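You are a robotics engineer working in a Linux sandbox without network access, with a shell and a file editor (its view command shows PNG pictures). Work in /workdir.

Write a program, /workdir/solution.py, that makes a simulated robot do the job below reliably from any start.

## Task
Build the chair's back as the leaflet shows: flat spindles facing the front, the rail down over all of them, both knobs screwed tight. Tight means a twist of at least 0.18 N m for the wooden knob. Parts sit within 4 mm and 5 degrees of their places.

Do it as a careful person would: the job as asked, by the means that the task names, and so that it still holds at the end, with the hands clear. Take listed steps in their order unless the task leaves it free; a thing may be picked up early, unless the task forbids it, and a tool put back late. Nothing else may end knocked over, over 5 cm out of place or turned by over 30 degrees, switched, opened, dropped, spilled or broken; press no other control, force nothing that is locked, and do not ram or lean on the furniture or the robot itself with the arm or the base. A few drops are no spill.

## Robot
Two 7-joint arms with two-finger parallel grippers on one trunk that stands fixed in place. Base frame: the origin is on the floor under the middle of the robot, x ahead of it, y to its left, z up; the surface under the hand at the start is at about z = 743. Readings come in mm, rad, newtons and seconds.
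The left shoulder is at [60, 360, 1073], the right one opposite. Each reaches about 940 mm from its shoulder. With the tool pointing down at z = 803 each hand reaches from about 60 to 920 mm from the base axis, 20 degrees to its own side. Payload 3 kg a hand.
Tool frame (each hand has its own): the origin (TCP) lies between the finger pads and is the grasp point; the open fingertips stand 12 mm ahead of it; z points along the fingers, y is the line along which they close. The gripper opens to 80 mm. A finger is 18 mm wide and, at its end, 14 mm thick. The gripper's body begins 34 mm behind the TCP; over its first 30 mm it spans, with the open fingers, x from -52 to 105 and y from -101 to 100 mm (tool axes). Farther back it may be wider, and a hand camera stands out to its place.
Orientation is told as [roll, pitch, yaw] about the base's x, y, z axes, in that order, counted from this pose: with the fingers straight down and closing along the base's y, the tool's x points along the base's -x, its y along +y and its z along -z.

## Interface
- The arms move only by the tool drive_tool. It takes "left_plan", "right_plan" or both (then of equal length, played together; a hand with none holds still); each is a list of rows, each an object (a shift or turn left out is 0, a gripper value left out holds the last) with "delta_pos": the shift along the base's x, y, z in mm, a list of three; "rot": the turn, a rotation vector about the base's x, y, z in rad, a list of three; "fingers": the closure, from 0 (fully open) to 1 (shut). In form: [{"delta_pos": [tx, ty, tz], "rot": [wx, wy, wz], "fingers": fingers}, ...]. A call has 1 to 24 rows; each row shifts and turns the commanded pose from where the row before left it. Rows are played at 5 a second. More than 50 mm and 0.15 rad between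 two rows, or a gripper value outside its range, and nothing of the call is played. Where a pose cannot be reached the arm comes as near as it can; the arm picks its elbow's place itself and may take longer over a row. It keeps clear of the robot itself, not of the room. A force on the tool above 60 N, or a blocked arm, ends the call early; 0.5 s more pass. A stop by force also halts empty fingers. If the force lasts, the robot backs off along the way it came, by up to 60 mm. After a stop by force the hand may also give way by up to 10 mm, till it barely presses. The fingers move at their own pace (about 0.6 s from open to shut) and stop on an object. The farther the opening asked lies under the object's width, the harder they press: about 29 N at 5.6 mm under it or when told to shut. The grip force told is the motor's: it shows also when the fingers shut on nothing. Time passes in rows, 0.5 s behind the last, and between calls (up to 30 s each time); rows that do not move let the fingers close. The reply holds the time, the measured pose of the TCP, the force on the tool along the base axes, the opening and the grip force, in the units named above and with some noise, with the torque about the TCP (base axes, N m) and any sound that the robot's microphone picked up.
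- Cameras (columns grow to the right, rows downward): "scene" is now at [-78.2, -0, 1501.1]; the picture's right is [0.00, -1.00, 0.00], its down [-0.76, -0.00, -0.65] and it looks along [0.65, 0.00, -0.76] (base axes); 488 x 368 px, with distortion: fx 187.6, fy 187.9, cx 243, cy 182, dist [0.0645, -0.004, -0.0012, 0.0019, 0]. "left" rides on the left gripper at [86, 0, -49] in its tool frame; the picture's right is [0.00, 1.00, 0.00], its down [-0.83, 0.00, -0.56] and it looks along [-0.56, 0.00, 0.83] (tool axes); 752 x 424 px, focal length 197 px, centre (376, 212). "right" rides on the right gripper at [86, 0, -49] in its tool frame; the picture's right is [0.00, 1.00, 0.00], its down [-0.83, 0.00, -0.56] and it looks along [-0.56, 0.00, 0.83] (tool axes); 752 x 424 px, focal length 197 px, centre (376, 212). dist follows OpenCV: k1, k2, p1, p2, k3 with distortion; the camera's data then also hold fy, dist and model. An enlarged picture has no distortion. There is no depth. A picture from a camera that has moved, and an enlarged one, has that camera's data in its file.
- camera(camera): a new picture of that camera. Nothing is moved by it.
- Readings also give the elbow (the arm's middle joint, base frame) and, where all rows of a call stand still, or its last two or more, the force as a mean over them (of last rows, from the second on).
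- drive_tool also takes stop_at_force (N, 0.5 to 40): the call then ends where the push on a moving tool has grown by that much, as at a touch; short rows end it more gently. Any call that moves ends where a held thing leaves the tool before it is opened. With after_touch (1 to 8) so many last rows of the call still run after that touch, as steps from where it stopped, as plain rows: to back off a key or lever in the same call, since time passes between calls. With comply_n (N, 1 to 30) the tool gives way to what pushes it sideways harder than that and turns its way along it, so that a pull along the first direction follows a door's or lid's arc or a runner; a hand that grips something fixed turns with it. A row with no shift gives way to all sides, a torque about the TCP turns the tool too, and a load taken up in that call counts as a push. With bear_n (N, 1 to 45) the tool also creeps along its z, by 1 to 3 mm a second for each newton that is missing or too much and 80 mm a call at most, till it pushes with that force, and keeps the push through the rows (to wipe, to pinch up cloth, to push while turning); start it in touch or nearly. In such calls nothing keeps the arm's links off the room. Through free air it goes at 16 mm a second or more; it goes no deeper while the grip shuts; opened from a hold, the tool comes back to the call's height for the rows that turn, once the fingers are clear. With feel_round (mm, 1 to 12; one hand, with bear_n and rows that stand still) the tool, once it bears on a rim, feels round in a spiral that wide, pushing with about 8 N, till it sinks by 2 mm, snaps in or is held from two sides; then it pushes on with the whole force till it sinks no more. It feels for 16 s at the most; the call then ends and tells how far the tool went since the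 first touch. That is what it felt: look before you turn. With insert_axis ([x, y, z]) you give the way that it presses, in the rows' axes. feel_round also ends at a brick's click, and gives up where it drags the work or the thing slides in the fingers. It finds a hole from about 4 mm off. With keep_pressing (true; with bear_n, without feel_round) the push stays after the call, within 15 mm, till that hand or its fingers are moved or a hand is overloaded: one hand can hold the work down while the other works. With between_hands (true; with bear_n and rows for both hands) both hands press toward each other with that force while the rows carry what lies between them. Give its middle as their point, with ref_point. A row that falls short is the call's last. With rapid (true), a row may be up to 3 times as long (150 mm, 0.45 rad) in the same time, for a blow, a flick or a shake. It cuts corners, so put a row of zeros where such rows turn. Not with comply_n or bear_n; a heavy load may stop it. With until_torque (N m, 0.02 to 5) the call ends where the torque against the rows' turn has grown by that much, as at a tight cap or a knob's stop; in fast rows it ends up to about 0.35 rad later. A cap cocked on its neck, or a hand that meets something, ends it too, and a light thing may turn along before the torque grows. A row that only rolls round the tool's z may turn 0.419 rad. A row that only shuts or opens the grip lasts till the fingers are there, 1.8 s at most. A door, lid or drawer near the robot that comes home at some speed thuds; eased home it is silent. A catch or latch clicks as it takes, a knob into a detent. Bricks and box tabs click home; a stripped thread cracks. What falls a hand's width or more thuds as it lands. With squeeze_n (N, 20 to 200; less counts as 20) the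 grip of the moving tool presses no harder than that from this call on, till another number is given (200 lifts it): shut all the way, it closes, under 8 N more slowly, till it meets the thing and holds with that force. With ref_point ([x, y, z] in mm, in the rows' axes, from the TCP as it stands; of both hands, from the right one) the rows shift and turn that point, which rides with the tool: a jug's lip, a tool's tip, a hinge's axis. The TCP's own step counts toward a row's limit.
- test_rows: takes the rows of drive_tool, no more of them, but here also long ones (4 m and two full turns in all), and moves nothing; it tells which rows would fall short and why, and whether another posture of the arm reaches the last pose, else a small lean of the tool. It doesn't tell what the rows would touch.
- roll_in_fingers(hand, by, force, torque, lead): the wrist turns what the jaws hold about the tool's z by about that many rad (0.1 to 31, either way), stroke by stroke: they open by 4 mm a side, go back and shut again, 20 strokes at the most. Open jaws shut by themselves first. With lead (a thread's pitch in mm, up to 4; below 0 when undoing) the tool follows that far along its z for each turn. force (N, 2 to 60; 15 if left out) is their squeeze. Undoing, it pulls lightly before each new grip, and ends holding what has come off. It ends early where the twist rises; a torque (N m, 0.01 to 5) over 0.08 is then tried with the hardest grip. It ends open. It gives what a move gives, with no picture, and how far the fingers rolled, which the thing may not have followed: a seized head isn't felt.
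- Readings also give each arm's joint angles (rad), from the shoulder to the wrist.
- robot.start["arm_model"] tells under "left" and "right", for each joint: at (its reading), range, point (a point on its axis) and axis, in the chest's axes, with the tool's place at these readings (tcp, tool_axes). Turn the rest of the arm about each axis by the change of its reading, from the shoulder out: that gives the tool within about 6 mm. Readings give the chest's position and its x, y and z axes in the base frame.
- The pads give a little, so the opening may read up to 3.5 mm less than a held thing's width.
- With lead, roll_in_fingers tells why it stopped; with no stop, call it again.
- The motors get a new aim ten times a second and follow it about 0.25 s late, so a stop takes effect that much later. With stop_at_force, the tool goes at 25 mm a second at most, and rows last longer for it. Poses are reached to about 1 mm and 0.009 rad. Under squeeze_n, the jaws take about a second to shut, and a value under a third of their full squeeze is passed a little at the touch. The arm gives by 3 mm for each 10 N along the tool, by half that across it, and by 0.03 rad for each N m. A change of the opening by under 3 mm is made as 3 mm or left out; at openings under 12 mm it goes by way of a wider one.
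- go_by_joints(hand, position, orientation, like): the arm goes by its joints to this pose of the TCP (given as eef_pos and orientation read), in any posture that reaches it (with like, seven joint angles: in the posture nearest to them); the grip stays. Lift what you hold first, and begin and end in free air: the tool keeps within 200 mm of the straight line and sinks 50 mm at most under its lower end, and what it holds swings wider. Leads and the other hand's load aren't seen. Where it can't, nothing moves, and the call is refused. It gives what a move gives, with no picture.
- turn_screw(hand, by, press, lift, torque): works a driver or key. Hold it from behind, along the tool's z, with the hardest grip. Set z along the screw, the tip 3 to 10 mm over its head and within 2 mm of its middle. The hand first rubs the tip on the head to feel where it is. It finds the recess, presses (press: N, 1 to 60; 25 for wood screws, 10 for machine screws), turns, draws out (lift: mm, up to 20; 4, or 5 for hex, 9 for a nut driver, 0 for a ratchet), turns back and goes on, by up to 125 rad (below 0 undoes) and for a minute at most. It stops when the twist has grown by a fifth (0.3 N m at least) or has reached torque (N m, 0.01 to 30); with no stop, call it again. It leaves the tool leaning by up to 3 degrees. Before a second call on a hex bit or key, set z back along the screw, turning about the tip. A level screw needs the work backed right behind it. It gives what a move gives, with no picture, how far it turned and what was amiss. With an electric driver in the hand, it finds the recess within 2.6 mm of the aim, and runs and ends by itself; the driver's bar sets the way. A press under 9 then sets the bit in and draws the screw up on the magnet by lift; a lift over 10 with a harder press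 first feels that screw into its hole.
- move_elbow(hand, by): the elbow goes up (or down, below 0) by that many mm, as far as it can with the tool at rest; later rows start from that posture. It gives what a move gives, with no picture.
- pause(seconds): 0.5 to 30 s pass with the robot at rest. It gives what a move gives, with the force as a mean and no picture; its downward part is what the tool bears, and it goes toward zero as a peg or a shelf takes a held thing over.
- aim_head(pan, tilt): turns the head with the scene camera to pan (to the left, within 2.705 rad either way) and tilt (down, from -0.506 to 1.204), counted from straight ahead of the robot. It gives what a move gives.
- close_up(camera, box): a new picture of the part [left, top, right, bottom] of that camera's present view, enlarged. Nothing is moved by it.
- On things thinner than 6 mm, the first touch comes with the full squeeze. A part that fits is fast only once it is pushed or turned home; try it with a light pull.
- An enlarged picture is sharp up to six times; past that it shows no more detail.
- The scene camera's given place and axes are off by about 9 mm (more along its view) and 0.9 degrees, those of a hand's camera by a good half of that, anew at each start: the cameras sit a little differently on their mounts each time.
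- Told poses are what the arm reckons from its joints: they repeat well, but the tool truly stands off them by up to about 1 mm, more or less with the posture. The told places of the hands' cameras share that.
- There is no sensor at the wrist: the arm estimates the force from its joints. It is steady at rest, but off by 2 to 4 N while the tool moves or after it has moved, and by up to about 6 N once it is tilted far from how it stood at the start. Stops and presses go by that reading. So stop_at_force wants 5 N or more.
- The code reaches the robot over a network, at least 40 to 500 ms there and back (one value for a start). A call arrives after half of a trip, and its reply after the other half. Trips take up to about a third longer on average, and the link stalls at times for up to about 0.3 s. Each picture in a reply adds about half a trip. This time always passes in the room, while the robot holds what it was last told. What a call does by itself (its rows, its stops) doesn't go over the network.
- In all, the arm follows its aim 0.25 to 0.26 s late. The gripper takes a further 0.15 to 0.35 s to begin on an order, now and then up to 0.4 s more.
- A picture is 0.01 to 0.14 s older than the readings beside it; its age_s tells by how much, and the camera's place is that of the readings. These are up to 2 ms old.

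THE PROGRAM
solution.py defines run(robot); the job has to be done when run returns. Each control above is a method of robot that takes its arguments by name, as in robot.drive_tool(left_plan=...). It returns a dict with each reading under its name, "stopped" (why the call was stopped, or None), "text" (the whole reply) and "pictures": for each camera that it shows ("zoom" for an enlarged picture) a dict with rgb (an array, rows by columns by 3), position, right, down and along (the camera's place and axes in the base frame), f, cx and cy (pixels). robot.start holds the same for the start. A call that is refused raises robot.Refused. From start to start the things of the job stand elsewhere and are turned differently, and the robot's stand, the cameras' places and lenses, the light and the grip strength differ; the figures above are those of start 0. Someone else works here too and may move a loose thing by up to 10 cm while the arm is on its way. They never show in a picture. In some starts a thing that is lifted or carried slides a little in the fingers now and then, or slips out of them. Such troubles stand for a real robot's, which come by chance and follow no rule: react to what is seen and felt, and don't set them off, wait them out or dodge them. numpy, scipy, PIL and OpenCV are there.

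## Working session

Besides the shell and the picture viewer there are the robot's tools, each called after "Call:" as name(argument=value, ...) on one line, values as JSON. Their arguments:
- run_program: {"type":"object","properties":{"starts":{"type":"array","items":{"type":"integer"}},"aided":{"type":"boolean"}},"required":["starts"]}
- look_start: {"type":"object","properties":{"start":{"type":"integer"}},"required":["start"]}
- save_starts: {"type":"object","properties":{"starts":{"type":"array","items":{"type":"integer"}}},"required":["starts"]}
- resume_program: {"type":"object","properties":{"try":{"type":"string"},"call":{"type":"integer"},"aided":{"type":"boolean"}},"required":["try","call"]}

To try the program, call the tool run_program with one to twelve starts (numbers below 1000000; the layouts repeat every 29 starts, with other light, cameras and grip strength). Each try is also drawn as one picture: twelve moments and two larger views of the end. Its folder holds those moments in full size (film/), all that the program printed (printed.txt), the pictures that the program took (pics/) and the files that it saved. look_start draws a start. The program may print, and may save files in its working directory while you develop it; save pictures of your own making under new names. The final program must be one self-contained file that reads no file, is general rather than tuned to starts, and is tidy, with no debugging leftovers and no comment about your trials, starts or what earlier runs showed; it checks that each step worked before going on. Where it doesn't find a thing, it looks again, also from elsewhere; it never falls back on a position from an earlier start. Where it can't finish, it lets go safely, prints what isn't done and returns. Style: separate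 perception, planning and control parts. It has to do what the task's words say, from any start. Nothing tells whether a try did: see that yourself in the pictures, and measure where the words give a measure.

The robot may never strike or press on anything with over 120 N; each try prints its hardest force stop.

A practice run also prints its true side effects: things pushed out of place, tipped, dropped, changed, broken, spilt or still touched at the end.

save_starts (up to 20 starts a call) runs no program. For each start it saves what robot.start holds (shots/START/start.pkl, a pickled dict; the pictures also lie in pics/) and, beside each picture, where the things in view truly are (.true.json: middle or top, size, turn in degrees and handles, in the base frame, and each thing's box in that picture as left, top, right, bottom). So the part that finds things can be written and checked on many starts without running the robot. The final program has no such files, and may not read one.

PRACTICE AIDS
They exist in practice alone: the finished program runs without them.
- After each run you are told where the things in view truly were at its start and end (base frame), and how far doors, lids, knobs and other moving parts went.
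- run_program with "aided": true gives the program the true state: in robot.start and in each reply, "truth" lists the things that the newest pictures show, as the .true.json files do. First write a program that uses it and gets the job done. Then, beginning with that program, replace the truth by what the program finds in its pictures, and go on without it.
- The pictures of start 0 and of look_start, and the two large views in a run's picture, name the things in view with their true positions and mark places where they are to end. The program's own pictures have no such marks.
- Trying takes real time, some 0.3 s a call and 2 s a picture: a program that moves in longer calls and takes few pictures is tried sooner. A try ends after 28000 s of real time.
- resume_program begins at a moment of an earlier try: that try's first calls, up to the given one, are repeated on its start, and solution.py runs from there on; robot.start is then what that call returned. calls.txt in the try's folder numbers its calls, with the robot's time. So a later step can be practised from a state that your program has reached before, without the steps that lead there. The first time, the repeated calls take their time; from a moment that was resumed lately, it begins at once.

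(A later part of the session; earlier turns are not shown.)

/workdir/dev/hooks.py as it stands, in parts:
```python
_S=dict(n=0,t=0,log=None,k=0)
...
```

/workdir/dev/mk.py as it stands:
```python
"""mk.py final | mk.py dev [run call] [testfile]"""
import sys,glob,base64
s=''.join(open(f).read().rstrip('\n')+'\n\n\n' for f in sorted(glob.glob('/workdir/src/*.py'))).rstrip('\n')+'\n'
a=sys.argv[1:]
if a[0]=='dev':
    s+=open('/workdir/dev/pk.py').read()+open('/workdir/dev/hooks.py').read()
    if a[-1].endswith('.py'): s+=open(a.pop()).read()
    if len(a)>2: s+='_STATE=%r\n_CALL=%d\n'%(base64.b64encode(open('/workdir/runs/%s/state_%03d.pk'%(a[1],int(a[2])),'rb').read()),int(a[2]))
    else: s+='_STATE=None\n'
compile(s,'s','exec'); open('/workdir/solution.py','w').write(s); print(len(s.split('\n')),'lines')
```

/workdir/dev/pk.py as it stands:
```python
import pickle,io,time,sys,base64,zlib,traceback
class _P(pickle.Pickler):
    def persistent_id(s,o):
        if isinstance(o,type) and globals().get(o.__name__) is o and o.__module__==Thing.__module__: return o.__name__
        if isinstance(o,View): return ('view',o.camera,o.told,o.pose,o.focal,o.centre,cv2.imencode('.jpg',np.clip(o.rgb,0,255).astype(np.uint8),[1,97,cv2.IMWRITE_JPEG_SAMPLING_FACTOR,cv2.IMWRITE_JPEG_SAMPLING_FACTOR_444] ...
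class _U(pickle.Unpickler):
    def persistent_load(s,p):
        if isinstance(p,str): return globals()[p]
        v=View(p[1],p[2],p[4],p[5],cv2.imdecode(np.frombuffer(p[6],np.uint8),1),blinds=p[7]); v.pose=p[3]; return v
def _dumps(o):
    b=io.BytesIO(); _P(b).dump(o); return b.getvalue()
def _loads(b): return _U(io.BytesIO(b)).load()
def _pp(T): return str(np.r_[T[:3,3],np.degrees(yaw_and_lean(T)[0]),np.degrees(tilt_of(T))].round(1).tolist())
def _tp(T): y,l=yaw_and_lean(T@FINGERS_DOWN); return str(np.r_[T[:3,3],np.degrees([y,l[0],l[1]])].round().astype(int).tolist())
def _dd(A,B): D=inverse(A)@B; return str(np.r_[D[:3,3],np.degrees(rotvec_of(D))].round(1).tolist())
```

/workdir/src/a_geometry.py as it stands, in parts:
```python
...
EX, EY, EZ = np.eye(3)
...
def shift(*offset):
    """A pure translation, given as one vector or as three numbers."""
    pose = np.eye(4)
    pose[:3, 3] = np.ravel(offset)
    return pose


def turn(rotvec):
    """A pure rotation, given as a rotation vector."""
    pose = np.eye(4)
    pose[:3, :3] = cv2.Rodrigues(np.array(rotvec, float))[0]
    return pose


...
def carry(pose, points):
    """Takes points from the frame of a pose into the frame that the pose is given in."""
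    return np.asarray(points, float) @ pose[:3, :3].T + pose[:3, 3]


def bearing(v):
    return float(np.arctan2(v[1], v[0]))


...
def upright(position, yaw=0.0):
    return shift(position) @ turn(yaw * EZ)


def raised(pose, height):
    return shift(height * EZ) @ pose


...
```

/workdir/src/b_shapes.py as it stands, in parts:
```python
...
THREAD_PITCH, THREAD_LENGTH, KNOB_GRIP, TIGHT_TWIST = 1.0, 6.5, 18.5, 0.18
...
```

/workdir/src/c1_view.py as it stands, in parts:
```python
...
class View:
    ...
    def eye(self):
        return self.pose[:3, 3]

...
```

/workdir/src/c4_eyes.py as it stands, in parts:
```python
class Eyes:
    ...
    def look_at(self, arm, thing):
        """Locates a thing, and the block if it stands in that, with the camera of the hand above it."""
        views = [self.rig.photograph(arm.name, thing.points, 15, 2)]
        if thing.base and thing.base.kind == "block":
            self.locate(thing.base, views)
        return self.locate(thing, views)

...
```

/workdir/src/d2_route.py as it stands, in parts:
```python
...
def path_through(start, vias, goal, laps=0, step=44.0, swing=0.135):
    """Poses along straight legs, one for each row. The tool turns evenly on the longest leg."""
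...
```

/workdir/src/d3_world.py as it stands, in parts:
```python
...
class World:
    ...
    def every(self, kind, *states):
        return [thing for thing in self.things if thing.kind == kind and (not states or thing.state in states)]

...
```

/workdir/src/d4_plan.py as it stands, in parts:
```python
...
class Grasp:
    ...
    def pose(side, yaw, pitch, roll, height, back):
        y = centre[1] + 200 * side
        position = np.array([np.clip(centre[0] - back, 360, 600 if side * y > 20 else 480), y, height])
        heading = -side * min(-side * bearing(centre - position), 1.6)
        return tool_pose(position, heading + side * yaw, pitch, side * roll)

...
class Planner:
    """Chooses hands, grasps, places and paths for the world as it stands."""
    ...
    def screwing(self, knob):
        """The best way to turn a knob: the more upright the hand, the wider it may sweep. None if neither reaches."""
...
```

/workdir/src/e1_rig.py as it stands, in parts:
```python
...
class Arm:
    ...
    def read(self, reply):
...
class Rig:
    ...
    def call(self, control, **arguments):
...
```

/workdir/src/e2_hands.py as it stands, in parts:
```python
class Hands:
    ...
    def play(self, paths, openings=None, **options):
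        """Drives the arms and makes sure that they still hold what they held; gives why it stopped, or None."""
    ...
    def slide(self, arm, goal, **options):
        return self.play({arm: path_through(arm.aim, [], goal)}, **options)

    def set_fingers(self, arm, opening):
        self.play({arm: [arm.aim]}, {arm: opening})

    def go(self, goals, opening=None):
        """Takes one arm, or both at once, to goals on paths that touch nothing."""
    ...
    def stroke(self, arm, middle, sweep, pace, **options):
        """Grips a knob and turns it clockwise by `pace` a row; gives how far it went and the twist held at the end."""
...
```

```bash
cd /workdir && cat > dev/test_knob.py <<'E'
def _test(job):
    H=job.hands; knob=job.world.every('knob','fitted')[0]; R=job.rig.robot
    p=Planner(job.world,job.arms).screwing(knob); arm=p.arm; M=p.middle
    def yaw():
        r=R.close_up(camera=arm.name,box=[300,150,450,280]); k=[t for t in r['truth'] if t['name']=='wooden knob' and t['centre'][2]>900][0]; return k['yaw']
    def ang(): return bearing((arm.pose@inverse(M))[:3,0])
    def at(a,dz): return raised(upright(M[:3,3],a)@shift(-M[:3,3])@M,dz)
    H.go({arm:raised(M,45)},42); job.eyes.look_at(arm,knob); M=shift(carry(knob.pose,KNOB_GRIP*EZ)-M[:3,3])@M; H.slide(arm,M,stop_at_force=10); print('y0',yaw())
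    for k in range(9): H.stroke(arm,raised(M,-0.6*k),1.9,0.38)
    H.stroke(arm,raised(M,-5.4),1.6,0.38); print('y',yaw())
    def probe(sw,n,dz):
        H.play({arm:path_through(arm.aim,[],at(sw,dz))}); a0=ang(); t0=arm.torque[2]; H.set_fingers(arm,0); t1=arm.torque[2]; f=_S['r'][arm.name+'_finger_force']; o=arm.opening
        H.play({arm:[at(a,dz) for a in np.linspace(sw,-sw,n+1)[1:]]},rapid=True); a1=ang(); t2=arm.torque[2]
        H.play({arm:[arm.aim]*3}); t3=arm.torque[2]; H.set_fingers(arm,42)
        print('sw%.2f n%d dz%.0f: a %.2f %.2f T %.2f %.2f | %.2f %.2f | %.2f f%.0f o%.1f y%s'%(sw,n,dz,a0,a1,t0,t1,t2,t3,arm.torque[2],f,o,yaw()))
    for k in range(6): probe(.08,5,-6.4)
    for sw,n in ((.14,2),(.3,2),(.3,12)): probe(sw,n,-6.4)
    for dz in (-3,-9,-12,-15): probe(.14,3,dz); probe(.14,3,dz)
    H.slide(arm,at(0,-7))
    r=job.rig.call('roll_in_fingers',hand=arm.name,by=1.0,force=60,torque=0.4,lead=1.0); print([l for l in r['text'].split('\n') if not l.startswith(('left_','right_','c','head'))],yaw())
E
python3 dev/mk.py dev 016_start4 376 dev/test_knob.py
```

```text
2386 lines
```

Call:
resume_program(try="016_start4", call=376, aided=true)

```text
start 4: the program ran to its end; ended at 791 s after 152 calls; force stops 0; side effects: none; picture: runs/017_start4/film.png
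truly, at the start (base frame, mm): chair seat middle [467.0, -48.0, 854.0], turned -94.0 degrees; round spindle middle [317.0, -307.0, 841.0], turned -99.0 degrees; flat spindle middle [506.0, -336.0, 841.0], turned -123.0 degrees; round spindle middle [364.0, -314.0, 841.0], turned -99.0 degrees; flat spindle middle [554.0, -343.0, 841.0], turned -99.0 degrees; round spindle middle [412.0, -321.0, 841.0], turned -99.0 degrees; flat spindle middle [694.0, -346.0, 743.0], turned -5.0 degrees; round spindle middle [459.0, -328.0, 841.0], turned -99.0 degrees; top rail middle [567.0, 248.0, 755.0], turned -8.0 degrees; wooden knob middle [360.0, 364.0, 751.0], turned 165.0 degrees; wooden knob middle [595.0, 371.0, 751.0], turned -106.0 degrees; spindle block middle [459.0, -328.0, 754.0], turned -9.0 degrees; leaflet middle [898.0, 328.0, 870.0], turned -96.0 degrees
truly, at the end (base frame, mm): chair seat middle [465.0, -42.0, 854.0], turned -92.0 degrees; round spindle middle [597.0, 85.0, 841.0], turned -77.0 degrees; flat spindle middle [608.0, 40.0, 841.0], turned 92.0 degrees; round spindle middle [614.0, -4.0, 841.0], turned -77.0 degrees; flat spindle middle [602.0, -135.0, 841.0], turned -92.0 degrees; round spindle middle [611.0, -92.0, 841.0], turned -92.0 degrees; flat spindle middle [615.0, -48.0, 841.0], turned 91.0 degrees; round spindle middle [588.0, -179.0, 841.0], turned -92.0 degrees; top rail middle [588.0, -47.0, 940.0], turned -92.0 degrees; wooden knob middle [360.0, 364.0, 751.0], turned 165.0 degrees; wooden knob middle [581.0, 131.0, 972.0], turned -129.0 degrees
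y0 -110.0
y -98.0
sw0.08 n5 dz-6: a 0.08 -0.08 T -0.14 -0.15 | 0.02 -0.08 | -0.07 f27 o29.2 y-106.0
sw0.08 n5 dz-6: a 0.08 -0.08 T -0.07 -0.08 | 0.10 0.03 | 0.00 f27 o29.4 y-109.0
sw0.08 n5 dz-6: a 0.08 -0.08 T -0.03 -0.06 | 0.07 0.10 | 0.03 f26 o29.2 y-110.0
sw0.08 n5 dz-6: a 0.08 -0.07 T 0.02 0.00 | 0.08 0.02 | 0.01 f26 o29.2 y-110.0
sw0.08 n5 dz-6: a 0.08 -0.07 T 0.00 -0.01 | 0.10 0.02 | -0.04 f27 o29.2 y-110.0
sw0.08 n5 dz-6: a 0.08 -0.07 T -0.12 -0.11 | 0.10 0.06 | -0.01 f27 o29.2 y-110.0
sw0.14 n2 dz-6: a 0.14 -0.14 T -0.03 -0.16 | -0.06 0.02 | -0.07 f27 o29.4 y-111.0
sw0.30 n2 dz-6: a 0.30 -0.30 T -0.03 -0.08 | 0.00 -0.01 | -0.04 f27 o29.2 y-119.0
sw0.30 n12 dz-6: a 0.30 -0.30 T -0.04 -0.15 | 0.12 -0.04 | 0.01 f27 o29.2 y-119.0
sw0.14 n3 dz-3: a 0.14 -0.13 T -0.06 -0.16 | -0.02 -0.15 | -0.21 f26 o29.2 y-119.0
sw0.14 n3 dz-3: a 0.14 -0.13 T -0.06 -0.03 | -0.03 0.01 | -0.08 f27 o29.4 y-119.0
sw0.14 n3 dz-9: a 0.14 -0.13 T 0.07 0.11 | 0.25 0.20 | 0.08 f27 o29.2 y-119.0
sw0.14 n3 dz-9: a 0.14 -0.14 T 0.06 0.12 | 0.22 0.16 | 0.08 f27 o29.4 y-119.0
sw0.14 n3 dz-12: a 0.14 -0.14 T -0.05 -0.06 | 0.29 0.19 | 0.10 f27 o29.2 y-119.0
sw0.14 n3 dz-12: a 0.15 -0.13 T -0.09 -0.02 | 0.13 0.08 | -0.05 f28 o29.2 y-120.0
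sw0.14 n3 dz-15: a 0.14 -0.13 T 0.15 0.26 | 0.45 0.15 | 0.07 f27 o30.1 y-129.0
sw0.14 n3 dz-15: a 0.14 -0.12 T 0.06 -0.18 | 0.36 0.15 | 0.05 f27 o30.4 y-130.0
['fingers rolled: 0.995', 'strokes: 1'] -131.0
Not done: 2 x knob.
```

```bash
cd /workdir && python3 - <<'E'
s=open('dev/test_knob.py').read(); i=s.index('    def probe')
s=s[:i]+'''    def sweep(a,b,pace,dz,loc=np.eye(4)):
        H.play({arm:[at(x,dz)@loc for x in np.linspace(ang(),a,int(abs(a-ang())/.3)+3)[1:]]},rapid=True); H.set_fingers(arm,0); o=arm.opening
        H.play({arm:[at(x,dz)@loc for x in np.linspace(a,b,int(abs(a-b)/pace)+2)[1:]]},rapid=True); t=arm.torque[2]; H.set_fingers(arm,42); return '%.2f/%s'%(t-arm.torque[2],yaw())
    def loosen():
        for k in range(8):
            y=yaw()
            if y>-102: return y
            d=np.radians(-100-y)/2+.05*k
            sweep(-d,d,.2,-15 if k>1 else -10)
        return yaw()
    for name,sw,pace,dz,loc in (('probe',.08,.04,-6.4,None),('probe deep',.08,.04,-11,None),('probe x5',.08,.04,-6.4,shift(5,0,0)),('probe pitch',.08,.04,-6.4,turn(.2*EY)),('probe roll',.08,.04,-6.4,turn(.15*EX)),('med',.3,.04,-6.4,None),('med fast',.3,.31,-6.4,None),('long',1.6,.14,-6.4,None),('long fast',1.6,.38,-6.4,None),('long deep',1.6,.14,-11,None),('long high',1.6,.14,-3,None)):
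        y=loosen(); print(name,y,*[sweep(sw,-sw,pace,dz,np.eye(4) if loc is None else loc) for k in range(4 if sw<.1 else 2)])
'''
open('dev/test_knob.py','w').write(s)
E
python3 dev/mk.py dev 016_start4 376 dev/test_knob.py
```

```text
2388 lines
```

Call:
resume_program(try="016_start4", call=376, aided=true)

```text
start 4: the program ran to its end; ended at 981 s after 332 calls; force stops 0; side effects: none; picture: runs/018_start4/film.png
truly, at the start (base frame, mm): chair seat middle [467.0, -48.0, 854.0], turned -94.0 degrees; round spindle middle [317.0, -307.0, 841.0], turned -99.0 degrees; flat spindle middle [506.0, -336.0, 841.0], turned -123.0 degrees; round spindle middle [364.0, -314.0, 841.0], turned -99.0 degrees; flat spindle middle [554.0, -343.0, 841.0], turned -99.0 degrees; round spindle middle [412.0, -321.0, 841.0], turned -99.0 degrees; flat spindle middle [694.0, -346.0, 743.0], turned -5.0 degrees; round spindle middle [459.0, -328.0, 841.0], turned -99.0 degrees; top rail middle [567.0, 248.0, 755.0], turned -8.0 degrees; wooden knob middle [360.0, 364.0, 751.0], turned 165.0 degrees; wooden knob middle [595.0, 371.0, 751.0], turned -106.0 degrees; spindle block middle [459.0, -328.0, 754.0], turned -9.0 degrees; leaflet middle [898.0, 328.0, 870.0], turned -96.0 degrees
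truly, at the end (base frame, mm): chair seat middle [466.0, -46.0, 854.0], turned -93.0 degrees; round spindle middle [601.0, 78.0, 841.0], turned -78.0 degrees; flat spindle middle [611.0, 33.0, 841.0], turned 91.0 degrees; round spindle middle [616.0, -11.0, 841.0], turned -79.0 degrees; flat spindle middle [601.0, -142.0, 841.0], turned -93.0 degrees; round spindle middle [611.0, -99.0, 841.0], turned -93.0 degrees; flat spindle middle [616.0, -55.0, 841.0], turned 89.0 degrees; round spindle middle [586.0, -186.0, 841.0], turned -93.0 degrees; top rail middle [590.0, -54.0, 940.0], turned -93.0 degrees; wooden knob middle [360.0, 364.0, 751.0], turned 165.0 degrees; wooden knob middle [586.0, 125.0, 972.0], turned -119.0 degrees
y0 -110.0
y -96.0
probe -96.0 0.07/-104.0 0.13/-109.0 0.04/-110.0 0.12/-110.0
probe deep -100.0 0.14/-107.0 0.14/-109.0 0.14/-110.0 0.08/-110.0
probe x5 -100.0 0.10/-107.0 0.12/-109.0 0.16/-109.0 0.15/-110.0
probe pitch -100.0 0.06/-107.0 0.16/-109.0 0.15/-110.0 0.08/-110.0
probe roll -100.0 0.03/-105.0 0.02/-107.0 0.08/-110.0 -0.01/-111.0
med -100.0 0.18/-114.0 0.19/-117.0
med fast -95.0 0.16/-116.0 0.10/-120.0
long -95.0 0.14/-119.0 0.13/-119.0
long fast -93.0 0.18/-120.0 0.16/-120.0
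long deep -94.0 -0.01/-118.0 0.17/-119.0
long high -93.0 0.01/-119.0 0.14/-119.0
Not done: 2 x knob.
```

```bash
cd /workdir && wc -l src/* dev/*.py && cat src/f_job*
```

```text
   116 src/a_geometry.py
   231 src/b_shapes.py
    98 src/c1_view.py
   210 src/c2_fit.py
   296 src/c3_survey.py
   127 src/c4_eyes.py
    88 src/d1_kin.py
   119 src/d2_route.py
   134 src/d3_world.py
   326 src/d4_plan.py
   145 src/e1_rig.py
   212 src/e2_hands.py
   153 src/f_job.py
    41 dev/ba.py
    15 dev/c1.py
    29 dev/c2.py
    24 dev/c3.py
    39 dev/c4.py
    19 dev/c5.py
    19 dev/c6.py
    77 dev/ds.py
    21 dev/e1.py
    28 dev/e2.py
    21 dev/e3.py
    53 dev/e4.py
    32 dev/e5.py
    41 dev/e6.py
    61 dev/e7.py
     3 dev/ed.py
    28 dev/f1.py
    67 dev/f2.py
    10 dev/f3.py
     8 dev/g1.py
     7 dev/g2.py
    16 dev/g3.py
    20 dev/g4.py
    10 dev/g5.py
    13 dev/grid.py
    87 dev/hooks.py
    14 dev/kn.py
    18 dev/lay.py
    10 dev/mk.py
    12 dev/mont.py
     7 dev/p1.py
    20 dev/p2.py
     9 dev/p3.py
    29 dev/p4.py
    21 dev/p5.py
    15 dev/pk.py
     7 dev/t1.py
    12 dev/t2.py
    10 dev/t3.py
    10 dev/t4.py
    12 dev/t5.py
    10 dev/t6.py
     8 dev/t7.py
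    22 dev/test_knob.py
     6 dev/tv.py
    17 dev/v.py
    72 dev/vis.py
     6 dev/vs.py
    49 dev/xlib.py
  3440 total
# ======================================================================================
# The job
# ======================================================================================


class Job:
    """Does the leaflet's steps in their order, one move of one part at a time."""

    LOOKOUTS = [mirrored(440, 320, 1250, 0.0), mirrored(640, 420, 1240, -0.5), mirrored(520, 170, 1240, 0.9)]
    MOST_STEPS, MOST_TROUBLES = 120, 20

    def __init__(self, robot):
        self.rig, self.world = Rig(robot), World()
        self.arms = self.rig.arms
        self.eyes = Eyes(self.rig, self.world)
        self.hands = Hands(self.rig, self.world, self.eyes)
        self.unsure, self.flats_checked = True, False

    def go_both(self, poses):
        self.hands.go({self.arms[name]: pose for name, pose in poses.items()}, 80)

    def find_bearings(self):
        """Finds the seat, and calibrates the cameras on it from several sides."""
        for lookout in self.LOOKOUTS:
            self.go_both(lookout)
            views = self.eyes.overview(["scene", *HANDS], 1)
            seat = find_seat(views, TABLE_HEIGHT)
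            if seat:
                break
        else:
            raise Trouble("the seat does not show")
        for poses in calibration_poses(seat.pose[:3, 3]):
            self.go_both(poses)
            views += [self.rig.photograph(name, carry(seat.pose, HOLES), 30) for name in HANDS]
        self.go_both(Hands.IDLE)
        if not self.eyes.calibrate(seat, views):
            raise Trouble("the views of the seat do not agree")

    def look_around(self):
        """Takes stock of the table, from more places as long as a part is missing.

        A hand that holds a part stays where it is, low over the table; then only the seat is looked for."""
        empty = [name for name, arm in self.arms.items() if not arm.held]
        for name in empty:
            self.hands.rest(self.arms[name])
        views = self.eyes.overview(["scene", *empty])
        self.unsure = not self.eyes.follow_seat(views)
        for lookout in self.LOOKOUTS * (len(empty) == len(HANDS)):
            self.go_both(lookout)
            views += self.eyes.overview(HANDS)
            self.unsure = not self.eyes.follow_seat(views)
            if not self.unsure:
                self.eyes.take_stock(views)
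                if not self.world.missing():
                    break
        if self.unsure:
            raise Trouble("the seat does not show")

    def advance(self, kind):
        """Does the next move toward getting a part of this kind to its place."""
        held = [arm.held for arm in self.arms.values() if arm.held]
        things = held or self.world.every(kind, "loose", "standing")
        if not things:
            raise Trouble(f"a {NAMES[kind]} does not show")
        planner = Planner(self.world, self.arms)
        transfer = planner.next_transfer(things) or held and planner.setting_aside(held[0])
        drag = not held and kind != "knob" and planner.making_room(things, transfer)
        if drag:
            self.unsure = True
            self.hands.drag(drag.arm, drag.pose, drag.offset)
            return
        if not transfer:
            raise Trouble(f"there is no way to move the {NAMES[things[0].kind]}")
        arm, grasp, target = transfer.arm, transfer.grasp, transfer.target
        pose = grasp.tool_at(target.pose) if held else grasp.tool_to_take(transfer.thing)
        try:
            if not held:
                self.hands.take(arm, transfer.thing, grasp)
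            elif target.next_hold:
                self.hands.hand_over(arm, target)
            else:
                self.hands.put(arm, target)
        except Trouble:
            arm.missed.append(pose)
            raise

    def doubt_flats(self):
        """Has the flat spindles looked at once more, since they cannot be turned once the rail is on."""
        for flat in self.world.every("flat", "fitted"):
            flat.state = "standing"
        self.flats_checked = True

    def tighten(self, knob):
        plan = Planner(self.world, self.arms).screwing(knob)
        if not plan:
            raise Trouble("neither hand can turn the knob")
        self.hands.screw(plan.arm, knob, plan.middle, plan.sweep)
        self.unsure = True

    def step(self):
        """Does what is next; tells whether anything was left to do."""
        if self.world.seat is None:
            self.find_bearings()
        elif self.unsure:
            self.look_around()
        elif self.world.next_kind() == "rail" and not self.flats_checked:
            self.doubt_flats()
        elif self.world.every("knob", "fitted"):
            self.tighten(self.world.every("knob", "fitted")[0])
        elif self.world.next_kind():
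            self.advance(self.world.next_kind())
        else:
            return False
        return True

    def build(self):
        troubles = []
        for _ in range(self.MOST_STEPS):
            try:
                if not self.step():
                    return
            except Trouble as trouble:
                print(f"Looking again: {trouble}.")
                self.unsure = True
                self.flats_checked = bool(self.world.every("rail", "held", "standing", "fitted"))
                troubles.append(str(trouble))
                if len(troubles) > self.MOST_TROUBLES or troubles[-5:] == troubles[-1:] * 5:
                    return

    def wind_up(self):
        """Puts down what the hands still hold, takes them clear, and says what is not done."""
        for arm in sorted(self.arms.values(), key=lambda arm: not arm.held):
            with suppress(Trouble):
                aside = arm.held and Planner(self.world, self.arms).setting_aside(arm.held)
                if aside:
                    self.hands.put(arm, aside.target)
            with suppress(Trouble):
                if arm.held:
                    self.hands.set_down(arm)
            with suppress(Trouble):
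                self.hands.rest(arm)
        left = {kind: count - len(self.world.every(kind, "tight" if kind == "knob" else "fitted"))
                for kind, count in PARTS.items()}
        undone = [f"{count} x {NAMES[kind]}" for kind, count in left.items() if count > 0]
        print(f"Not done: {', '.join(undone)}." if undone else "The chair's back is built.")


def run(robot):
    job = Job(robot)
    try:
        job.build()
    finally:
        job.wind_up()
```

```bash
cd /workdir && cat src/e1_rig* src/e2_hands*
```

```text
# ======================================================================================
# Control
# ======================================================================================


class Trouble(Exception):
    """A step did not come out as planned; the job looks again and tries anew."""


class Arm:
    """What is known of one arm: its readings, the pose it was told, and what it holds."""

    def __init__(self, name, start):
        self.name = name
        chest = shift(start["chest position"])
        chest[:3, :3] = Rotation.from_matrix(np.array(start["chest axes"]).T).as_matrix()
        self.kinematics = Kinematics(start["arm_model"][name], chest)
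        self.held, self.grasp = None, None
        self.missed = []
        self.read(start)
        self.aim = self.pose

    def read(self, reply):
        attitude = Rotation.from_euler("xyz", reply[f"{self.name}_orientation"]).as_rotvec()
        self.pose = shift(reply[f"{self.name}_eef_pos"]) @ turn(attitude) @ FINGERS_DOWN
        self.joints = np.array(reply[f"{self.name}_joint angles"], float)
        self.opening = reply[f"{self.name}_opening"]
        self.force = np.array(reply[f"{self.name}_wrist_force"], float)
        self.torque = np.array(reply[f"{self.name}_torque"], float)
        if self.held is not None:
            self.held.pose = self.pose @ self.grip

    def hold(self, thing, grasp):
        self.held, self.grasp = thing, replace(grasp, cost=0.0)
        thing.pose, thing.state, thing.base, thing.place = self.pose @ self.grip, "held", None, None

    @property
    def grip(self):
        return self.grasp.grip

    @property
    def position(self):
        return self.pose[:3, 3]

    @property
    def is_wound_up(self):
        return abs(self.joints[2]) > 1.0

    def boxes(self):
        """Rounded boxes around the forearm, the hand and its camera."""
        balls = [(shift(ball[:3]), np.zeros(3), ball[3]) for ball in self.kinematics.balls(self.joints)]
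        return balls + moved_boxes(self.pose, hand_boxes(self.opening) + [CAMERA_BOX])


class Rig:
    """The robot's controls and cameras, in terms of poses and views."""

    MAX_ROWS, MAX_ZOOM = 24, 6.0

    def __init__(self, robot):
        self.robot = robot
        self.arms = {name: Arm(name, robot.start) for name in HANDS}
        self.lenses = robot.start["pictures"]
        self.seats = {name: inverse(self.arms[name].pose) @ told_pose(self.lenses[name]) for name in HANDS}
        self.mounts = {name: np.eye(4) for name in self.lenses}

    def call(self, control, **arguments):
        try:
            reply = getattr(self.robot, control)(**arguments)
        except self.robot.Refused as refusal:
            raise Trouble(f"{control} was refused: {refusal}") from None
        for arm in self.arms.values():
            if f"{arm.name}_eef_pos" in reply:
                arm.read(reply)
        return reply

    def drive(self, paths, openings=None, **options):
        """Plays a list of tool poses for each arm in `paths`; gives why it stopped, or None."""
        count = max(len(poses) for poses in paths.values())
        for first in range(0, count, self.MAX_ROWS):
            plans, aims = {}, {}
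            for arm, poses in paths.items():
                rows, aim = [], arm.aim
                for i in range(first, min(count, first + self.MAX_ROWS)):
                    pose = poses[min(i, len(poses) - 1)]
                    rows.append({"delta_pos": (pose[:3, 3] - aim[:3, 3]).tolist(),
                                 "rot": rotvec_of(pose @ inverse(aim)).tolist()})
                    aim = pose
                if openings and arm in openings:
                    rows[0]["fingers"] = float(np.clip(1 - openings[arm] / 80, 0, 1))
                plans[f"{arm.name}_plan"], aims[arm] = rows, aim
            stopped = self.call("drive_tool", **plans, **options)["stopped"]
            for arm, aim in aims.items():
                yielded = stopped or "bear_n" in options or not is_near(aim, arm.pose, 6, 0.05)
                arm.aim = arm.pose if yielded else aim
            if stopped:
                return stopped
        return None

    def unwind(self, arm):
        """Brings an arm back to its usual posture, with the elbow up, while the tool ends where it is."""
        chain = arm.kinematics
        postures = chain.follow(path_through(chain.tool, [], arm.aim), chain.rest)
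        orientation = Rotation.from_matrix((arm.aim @ FINGERS_DOWN)[:3, :3]).as_euler("xyz")
        with suppress(Trouble):
            self.call("go_by_joints", hand=arm.name, position=arm.aim[:3, 3].tolist(),
                      orientation=orientation.tolist(), like=(postures or [chain.rest])[-1].tolist())
        arm.aim = arm.pose

    def camera_at(self, name):
        lens = self.lenses[name]
        told = self.arms[name].pose @ self.seats[name] if name in HANDS else told_pose(lens)
        return View(name, told, lens["f"], (lens["cx"], lens["cy"]), lens["rgb"], self.mounts[name])

    def photograph(self, name, points, margin=10.0, tiles=1):
        """A view of the given points and `margin` mm around them, as sharp as so many pictures allow."""
        camera = self.camera_at(name)
        points = np.reshape(points, (-1, 3))
        pixels = camera.project(points)
        border = (1.3 * margin * camera.focal / np.maximum(camera.depth(points), 40.0))[:, None]
        return self.photograph_box(name, (pixels - border).min(0), (pixels + border).max(0), tiles)

    def photograph_box(self, name, low, high, tiles):
        size = np.array(self.lenses[name]["rgb"].shape[1::-1], float)
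        low = np.clip(low, 0, size - 1)
        high = np.clip(high, low + 1, size)

        def zoom_of(grid):
            return max(1.0, min(self.MAX_ZOOM, *(size / ((high - low) / grid + 4))))

        grids = [np.array(g) for g in itertools.product(range(1, tiles + 1), repeat=2) if g[0] * g[1] <= tiles]
        grid = max(grids, key=lambda g: zoom_of(g) * 0.9 ** g.prod())
        tile = np.minimum(np.ceil(size / zoom_of(grid)), size)
        span = np.minimum(np.maximum(high - low, tile), size)
        first = np.clip((low + high - span) / 2, 0, size - span)
        pictures = []
        for index in itertools.product(*map(range, grid)):
            corner = np.floor(first + np.array(index) * (span - tile) / np.maximum(grid - 1, 1))
            part = [int(n) for n in (*corner, *(corner + tile))]
            pictures.append(self.call("close_up", camera=name, box=part)["pictures"]["zoom"])
        blinds = [part for arm in self.arms.values()
                  for part in (moved_boxes(arm.pose, hand_boxes(arm.opening)) if arm.name == name else arm.boxes())]
        return View(name, told_pose(pictures[-1]), *stitch(pictures), self.mounts[name], blinds)


class Hands:
    """The skills of the two hands: going, taking, handing over, putting and screwing."""

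    IDLE = mirrored(420, 600, 1230, -1.1, 0.4)

    def __init__(self, rig, world, eyes):
        self.rig, self.world, self.eyes = rig, world, eyes

    def other(self, arm):
        return self.rig.arms[OTHER[arm.name]]

    def play(self, paths, openings=None, **options):
        """Drives the arms and makes sure that they still hold what they held; gives why it stopped, or None."""
        stopped = self.rig.drive(paths, openings, **options)
        for arm in self.rig.arms.values():
            if arm.held and arm.opening < 3:
                lost, arm.held = arm.held, None
                self.world.forget(lost)
                raise Trouble(f"the {NAMES[lost.kind]} has slipped out of the {arm.name} hand")
        return stopped

    def slide(self, arm, goal, **options):
        return self.play({arm: path_through(arm.aim, [], goal)}, **options)

    def set_fingers(self, arm, opening):
        self.play({arm: [arm.aim]}, {arm: opening})

    def go(self, goals, opening=None):
        """Takes one arm, or both at once, to goals on paths that touch nothing."""
        planner = Planner(self.world, self.rig.arms)
        paths = {arm: planner.route(arm, goal, max(opening or 0, arm.opening), len(goals) == 1)
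                 for arm, goal in goals.items()}
        if not all(paths.values()):
            raise Trouble("there is no free path")
        stopped = self.play(paths, {arm: opening for arm in goals if opening and not arm.held})
        if stopped or not all(is_near(arm.pose, goal, 6, 0.05) for arm, goal in goals.items()):
            raise Trouble(f"a move fell short ({stopped or 'out of reach'})")

    def rest(self, arm):
        """Takes an empty hand out of the way, to where its camera looks at the chair from the side."""
        if not is_near(arm.aim, self.IDLE[arm.name], 10, 0.1):
            self.go({arm: self.IDLE[arm.name]}, 80)
        if arm.is_wound_up:
            self.rig.unwind(arm)

    def get_ready(self, arm):
        """Makes room for an empty hand to work, and sees that its arm starts from an easy posture."""
        self.rest(self.other(arm))
        if arm.is_wound_up:
            self.rest(arm)

    def close_on(self, arm, thing, grasp, back):
        """Goes in to a grasp from the offset `back`, shuts the fingers, and checks that the thing is between them."""
        goal = grasp.tool_to_take(thing)
        start, near = shift(back) @ goal, shift(32 * unit(back)) @ goal
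        stopped = self.play({arm: path_through(arm.aim, [], start) + path_through(start, [], near)})
        if not stopped:
            self.slide(arm, goal, stop_at_force=10)
        if gap_between(arm.pose, goal)[0] < 4:
            self.set_fingers(arm, 0)
            if max(4, grasp.width - 6) < arm.opening < grasp.width + 4:
                arm.hold(thing, grasp)
                return
            self.set_fingers(arm, grasp.opening)
        self.slide(arm, start)
        raise Trouble(f"the {arm.name} hand has missed the {NAMES[thing.kind]}")

    def take(self, arm, thing, grasp):
        """Picks a thing up, unless a close look shows it in its place, or so far off that it needs a new plan."""
        self.get_ready(arm)
        expected = replace(thing)
        self.go({arm: raised(grasp.tool_to_take(thing), rise_over(thing))}, grasp.opening)
        if not self.eyes.look_at(arm, thing):
            raise Trouble(f"the {NAMES[thing.kind]} is not where it was")
        if self.world.sits_right(thing):
            thing.state = "fitted"
        elif thing.kind == expected.kind and is_near(thing.pose, expected.pose, 8, 0.25):
            self.close_on(arm, thing, grasp, rise_over(thing) * EZ)
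            self.slide(arm, raised(arm.aim, 45))

    def hand_over(self, giver, target):
        """Passes a spindle to the other hand, which takes it by the tenon."""
        taker, spindle, hold = self.other(giver), giver.held, target.next_hold
        self.rest(taker)
        self.go({giver: giver.grasp.tool_at(target.pose)})
        self.eyes.locate_in_hand(giver, [self.rig.photograph(name, spindle.points, 30) for name in HANDS])
        self.go({taker: hold.tool_at(spindle.pose @ shift(55 * EZ))}, hold.opening)
        if not self.eyes.locate_in_hand(giver, [self.rig.photograph(name, spindle.points, 20) for name in HANDS]):
            raise Trouble("the spindle does not show in the hand")
        self.close_on(taker, spindle, hold, 55 * spindle.pose[:3, 2])
        giver.held = None
        self.set_fingers(giver, 45)
        self.slide(giver, giver.aim @ shift(-60 * EZ))

    def lower(self, arm, target):
        """Lowers a held thing from where it hovers until it bears; tells whether it has found its way down."""
        thing, goal = arm.held, arm.grasp.tool_at(target.pose)
        enough = goal[2, 3] + {"rail": 5.0, "knob": 3.0}.get(thing.kind, 14.0)
        self.slide(arm, raised(goal, target.depth + 7))
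        goal = shift((target.pose - thing.pose)[:3, 3] * (1, 1, 0)) @ goal
        self.play({arm: path_through(arm.aim, [goal[:3, 3] + (target.depth + 4) * EZ], raised(goal, -4))}, stop_at_force=12)
        if arm.position[2] > enough and thing.kind not in SPINDLES and target.state != "loose":
            self.play({arm: [arm.aim] * 3}, bear_n=8, feel_round=3, insert_axis=[0.0, 0.0, -1.0])
        return arm.position[2] < enough

    def put(self, arm, target):
        """Brings a held thing to its target, lets go of it there, and looks whether it stays.

        If it has slid far in the fingers, it is kept for a new plan."""
        thing, planned = arm.held, arm.grasp.tool_at(target.pose)
        self.rest(self.other(arm))
        for attempt in range(4):
            hover = target.lookout(thing.kind, arm.grasp)
            self.go({arm: hover})
            if not self.eyes.line_up(arm, target, attempt > 0):
                raise Trouble(f"the {NAMES[thing.kind]} or its place does not show")
            if not is_near(arm.grasp.tool_at(target.pose), planned, 12, 0.12):
                return
            if is_near(target.lookout(thing.kind, arm.grasp), hover, 5, 0.06):
                if self.lower(arm, target):
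                    break
                self.slide(arm, raised(arm.aim, hover[2, 3] - arm.aim[2, 3]), stop_at_force=30)
        else:
            raise Trouble(f"the {NAMES[thing.kind]} does not go down")
        arm.held = None
        thing.pose, thing.state, thing.base, thing.place = target.pose, target.state, target.base, target.place
        self.set_fingers(arm, arm.grasp.opening)
        self.slide(arm, raised(arm.aim, rise_over(thing)))
        if not self.eyes.look_at(arm, thing):
            raise Trouble(f"the {NAMES[thing.kind]} has not stayed where it was put")
        if thing.state == "fitted" and not self.world.sits_right(thing):
            thing.state = "standing"

    def drag(self, arm, pose, offset):
        """Takes the seat by the tenon of a post and slides it over the table."""
        seat = self.world.seat
        local = inverse(seat.pose) @ pose
        self.get_ready(arm)
        self.go({arm: raised(pose, 50)}, 40)
        if not self.eyes.look_at(arm, seat):
            raise Trouble("the seat is not where it was")
        pose = seat.pose @ local
        self.slide(arm, raised(pose, 45))
        if not self.slide(arm, pose, stop_at_force=10):
            self.set_fingers(arm, 0)
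            self.slide(arm, shift(offset) @ pose, stop_at_force=25)
            self.set_fingers(arm, 40)
        self.slide(arm, raised(arm.aim, 70))

    def set_down(self, arm):
        """Lowers a held thing straight down until it bears, and lets go of it."""
        start = arm.aim
        self.slide(arm, raised(start, self.world.table - arm.held.points[:, 2].min()), stop_at_force=8)
        self.world.forget(arm.held)
        arm.held = None
        self.set_fingers(arm, arm.grasp.opening)
        self.slide(arm, start)

    def stroke(self, arm, middle, sweep, pace, **options):
        """Grips a knob and turns it clockwise by `pace` a row; gives how far it went and the twist held at the end."""
        def sweeping(first, last, step):
            angles = np.linspace(first, last, int(abs(last - first) / step) + 2)[1:]
            return [upright(middle[:3, 3], angle) @ shift(-middle[:3, 3]) @ middle for angle in angles]

        def angle():
            return bearing((arm.aim @ inverse(middle))[:3, 0])

        fastest = 0.38 if tilt_of(middle @ FINGERS_DOWN) < 0.1 else 0.14
        pace = min(pace, fastest)
        self.play({arm: sweeping(angle(), sweep, fastest)}, rapid=True)
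        self.set_fingers(arm, 0)
        gripped = arm.opening > 24
        self.play({arm: [raised(pose, -THREAD_PITCH) for pose in sweeping(sweep, -sweep, pace)]}, rapid=True, **options)
        loaded = arm.torque[2]
        self.set_fingers(arm, 42)
        if not gripped:
            raise Trouble("the knob is not between the fingers")
        return sweep - angle(), loaded - arm.torque[2]

    def nip_up(self, arm, middle):
        """Turns a knob on in short, slow strokes; tells whether it ends tight. The pads may slip on a tight one."""
        twists = []
        while len(twists) < 8:
            twists.append(self.stroke(arm, middle, 0.08, 0.04)[1])
            if len(twists) >= 2 and np.mean(twists[-2:]) > 1.8 * TIGHT_TWIST:
                return True
            if len(twists) >= 3 and np.mean(twists[-3:]) < 0.4 * TIGHT_TWIST:
                return False
        return np.mean(twists[-5:]) > TIGHT_TWIST

    def screw(self, arm, knob, middle, sweep):
        """Turns a knob down its thread, more gently near the end, until it is tight."""
        self.get_ready(arm)
        self.go({arm: raised(middle, 45)}, 42)
        if not self.eyes.look_at(arm, knob):
            raise Trouble("the knob is not on its stud")
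        middle = shift(carry(knob.pose, KNOB_GRIP * EZ) - middle[:3, 3]) @ middle
        travel = knob.pose[2, 3] - self.world.seat.pose[2, 3] - KNOB_SEAT
        self.slide(arm, middle, stop_at_force=10)
        advance, tight = 0.0, False
        while not tight and advance < travel + 4 * THREAD_PITCH:
            pose = raised(middle, -min(advance, travel))
            pace = 0.38 if advance < travel - 2 * THREAD_PITCH else 0.14
            angle, twist = self.stroke(arm, pose, sweep, pace, until_torque=0.3 + 0.25 * pace)
            advance += THREAD_PITCH * max(angle, 0.5) / (2 * np.pi)
            if angle < 2 * sweep - 0.05 or twist > TIGHT_TWIST or advance > travel + THREAD_PITCH:
                tight = self.nip_up(arm, pose)
        self.slide(arm, raised(arm.aim, 50))
        knob.pose, knob.state = raised(knob.pose, -min(advance, travel)), "tight"
        if not (tight and self.eyes.look_at(arm, knob) and self.world.sits_right(knob)):
            knob.state = "fitted"
            raise Trouble("the knob has not come tight")
```

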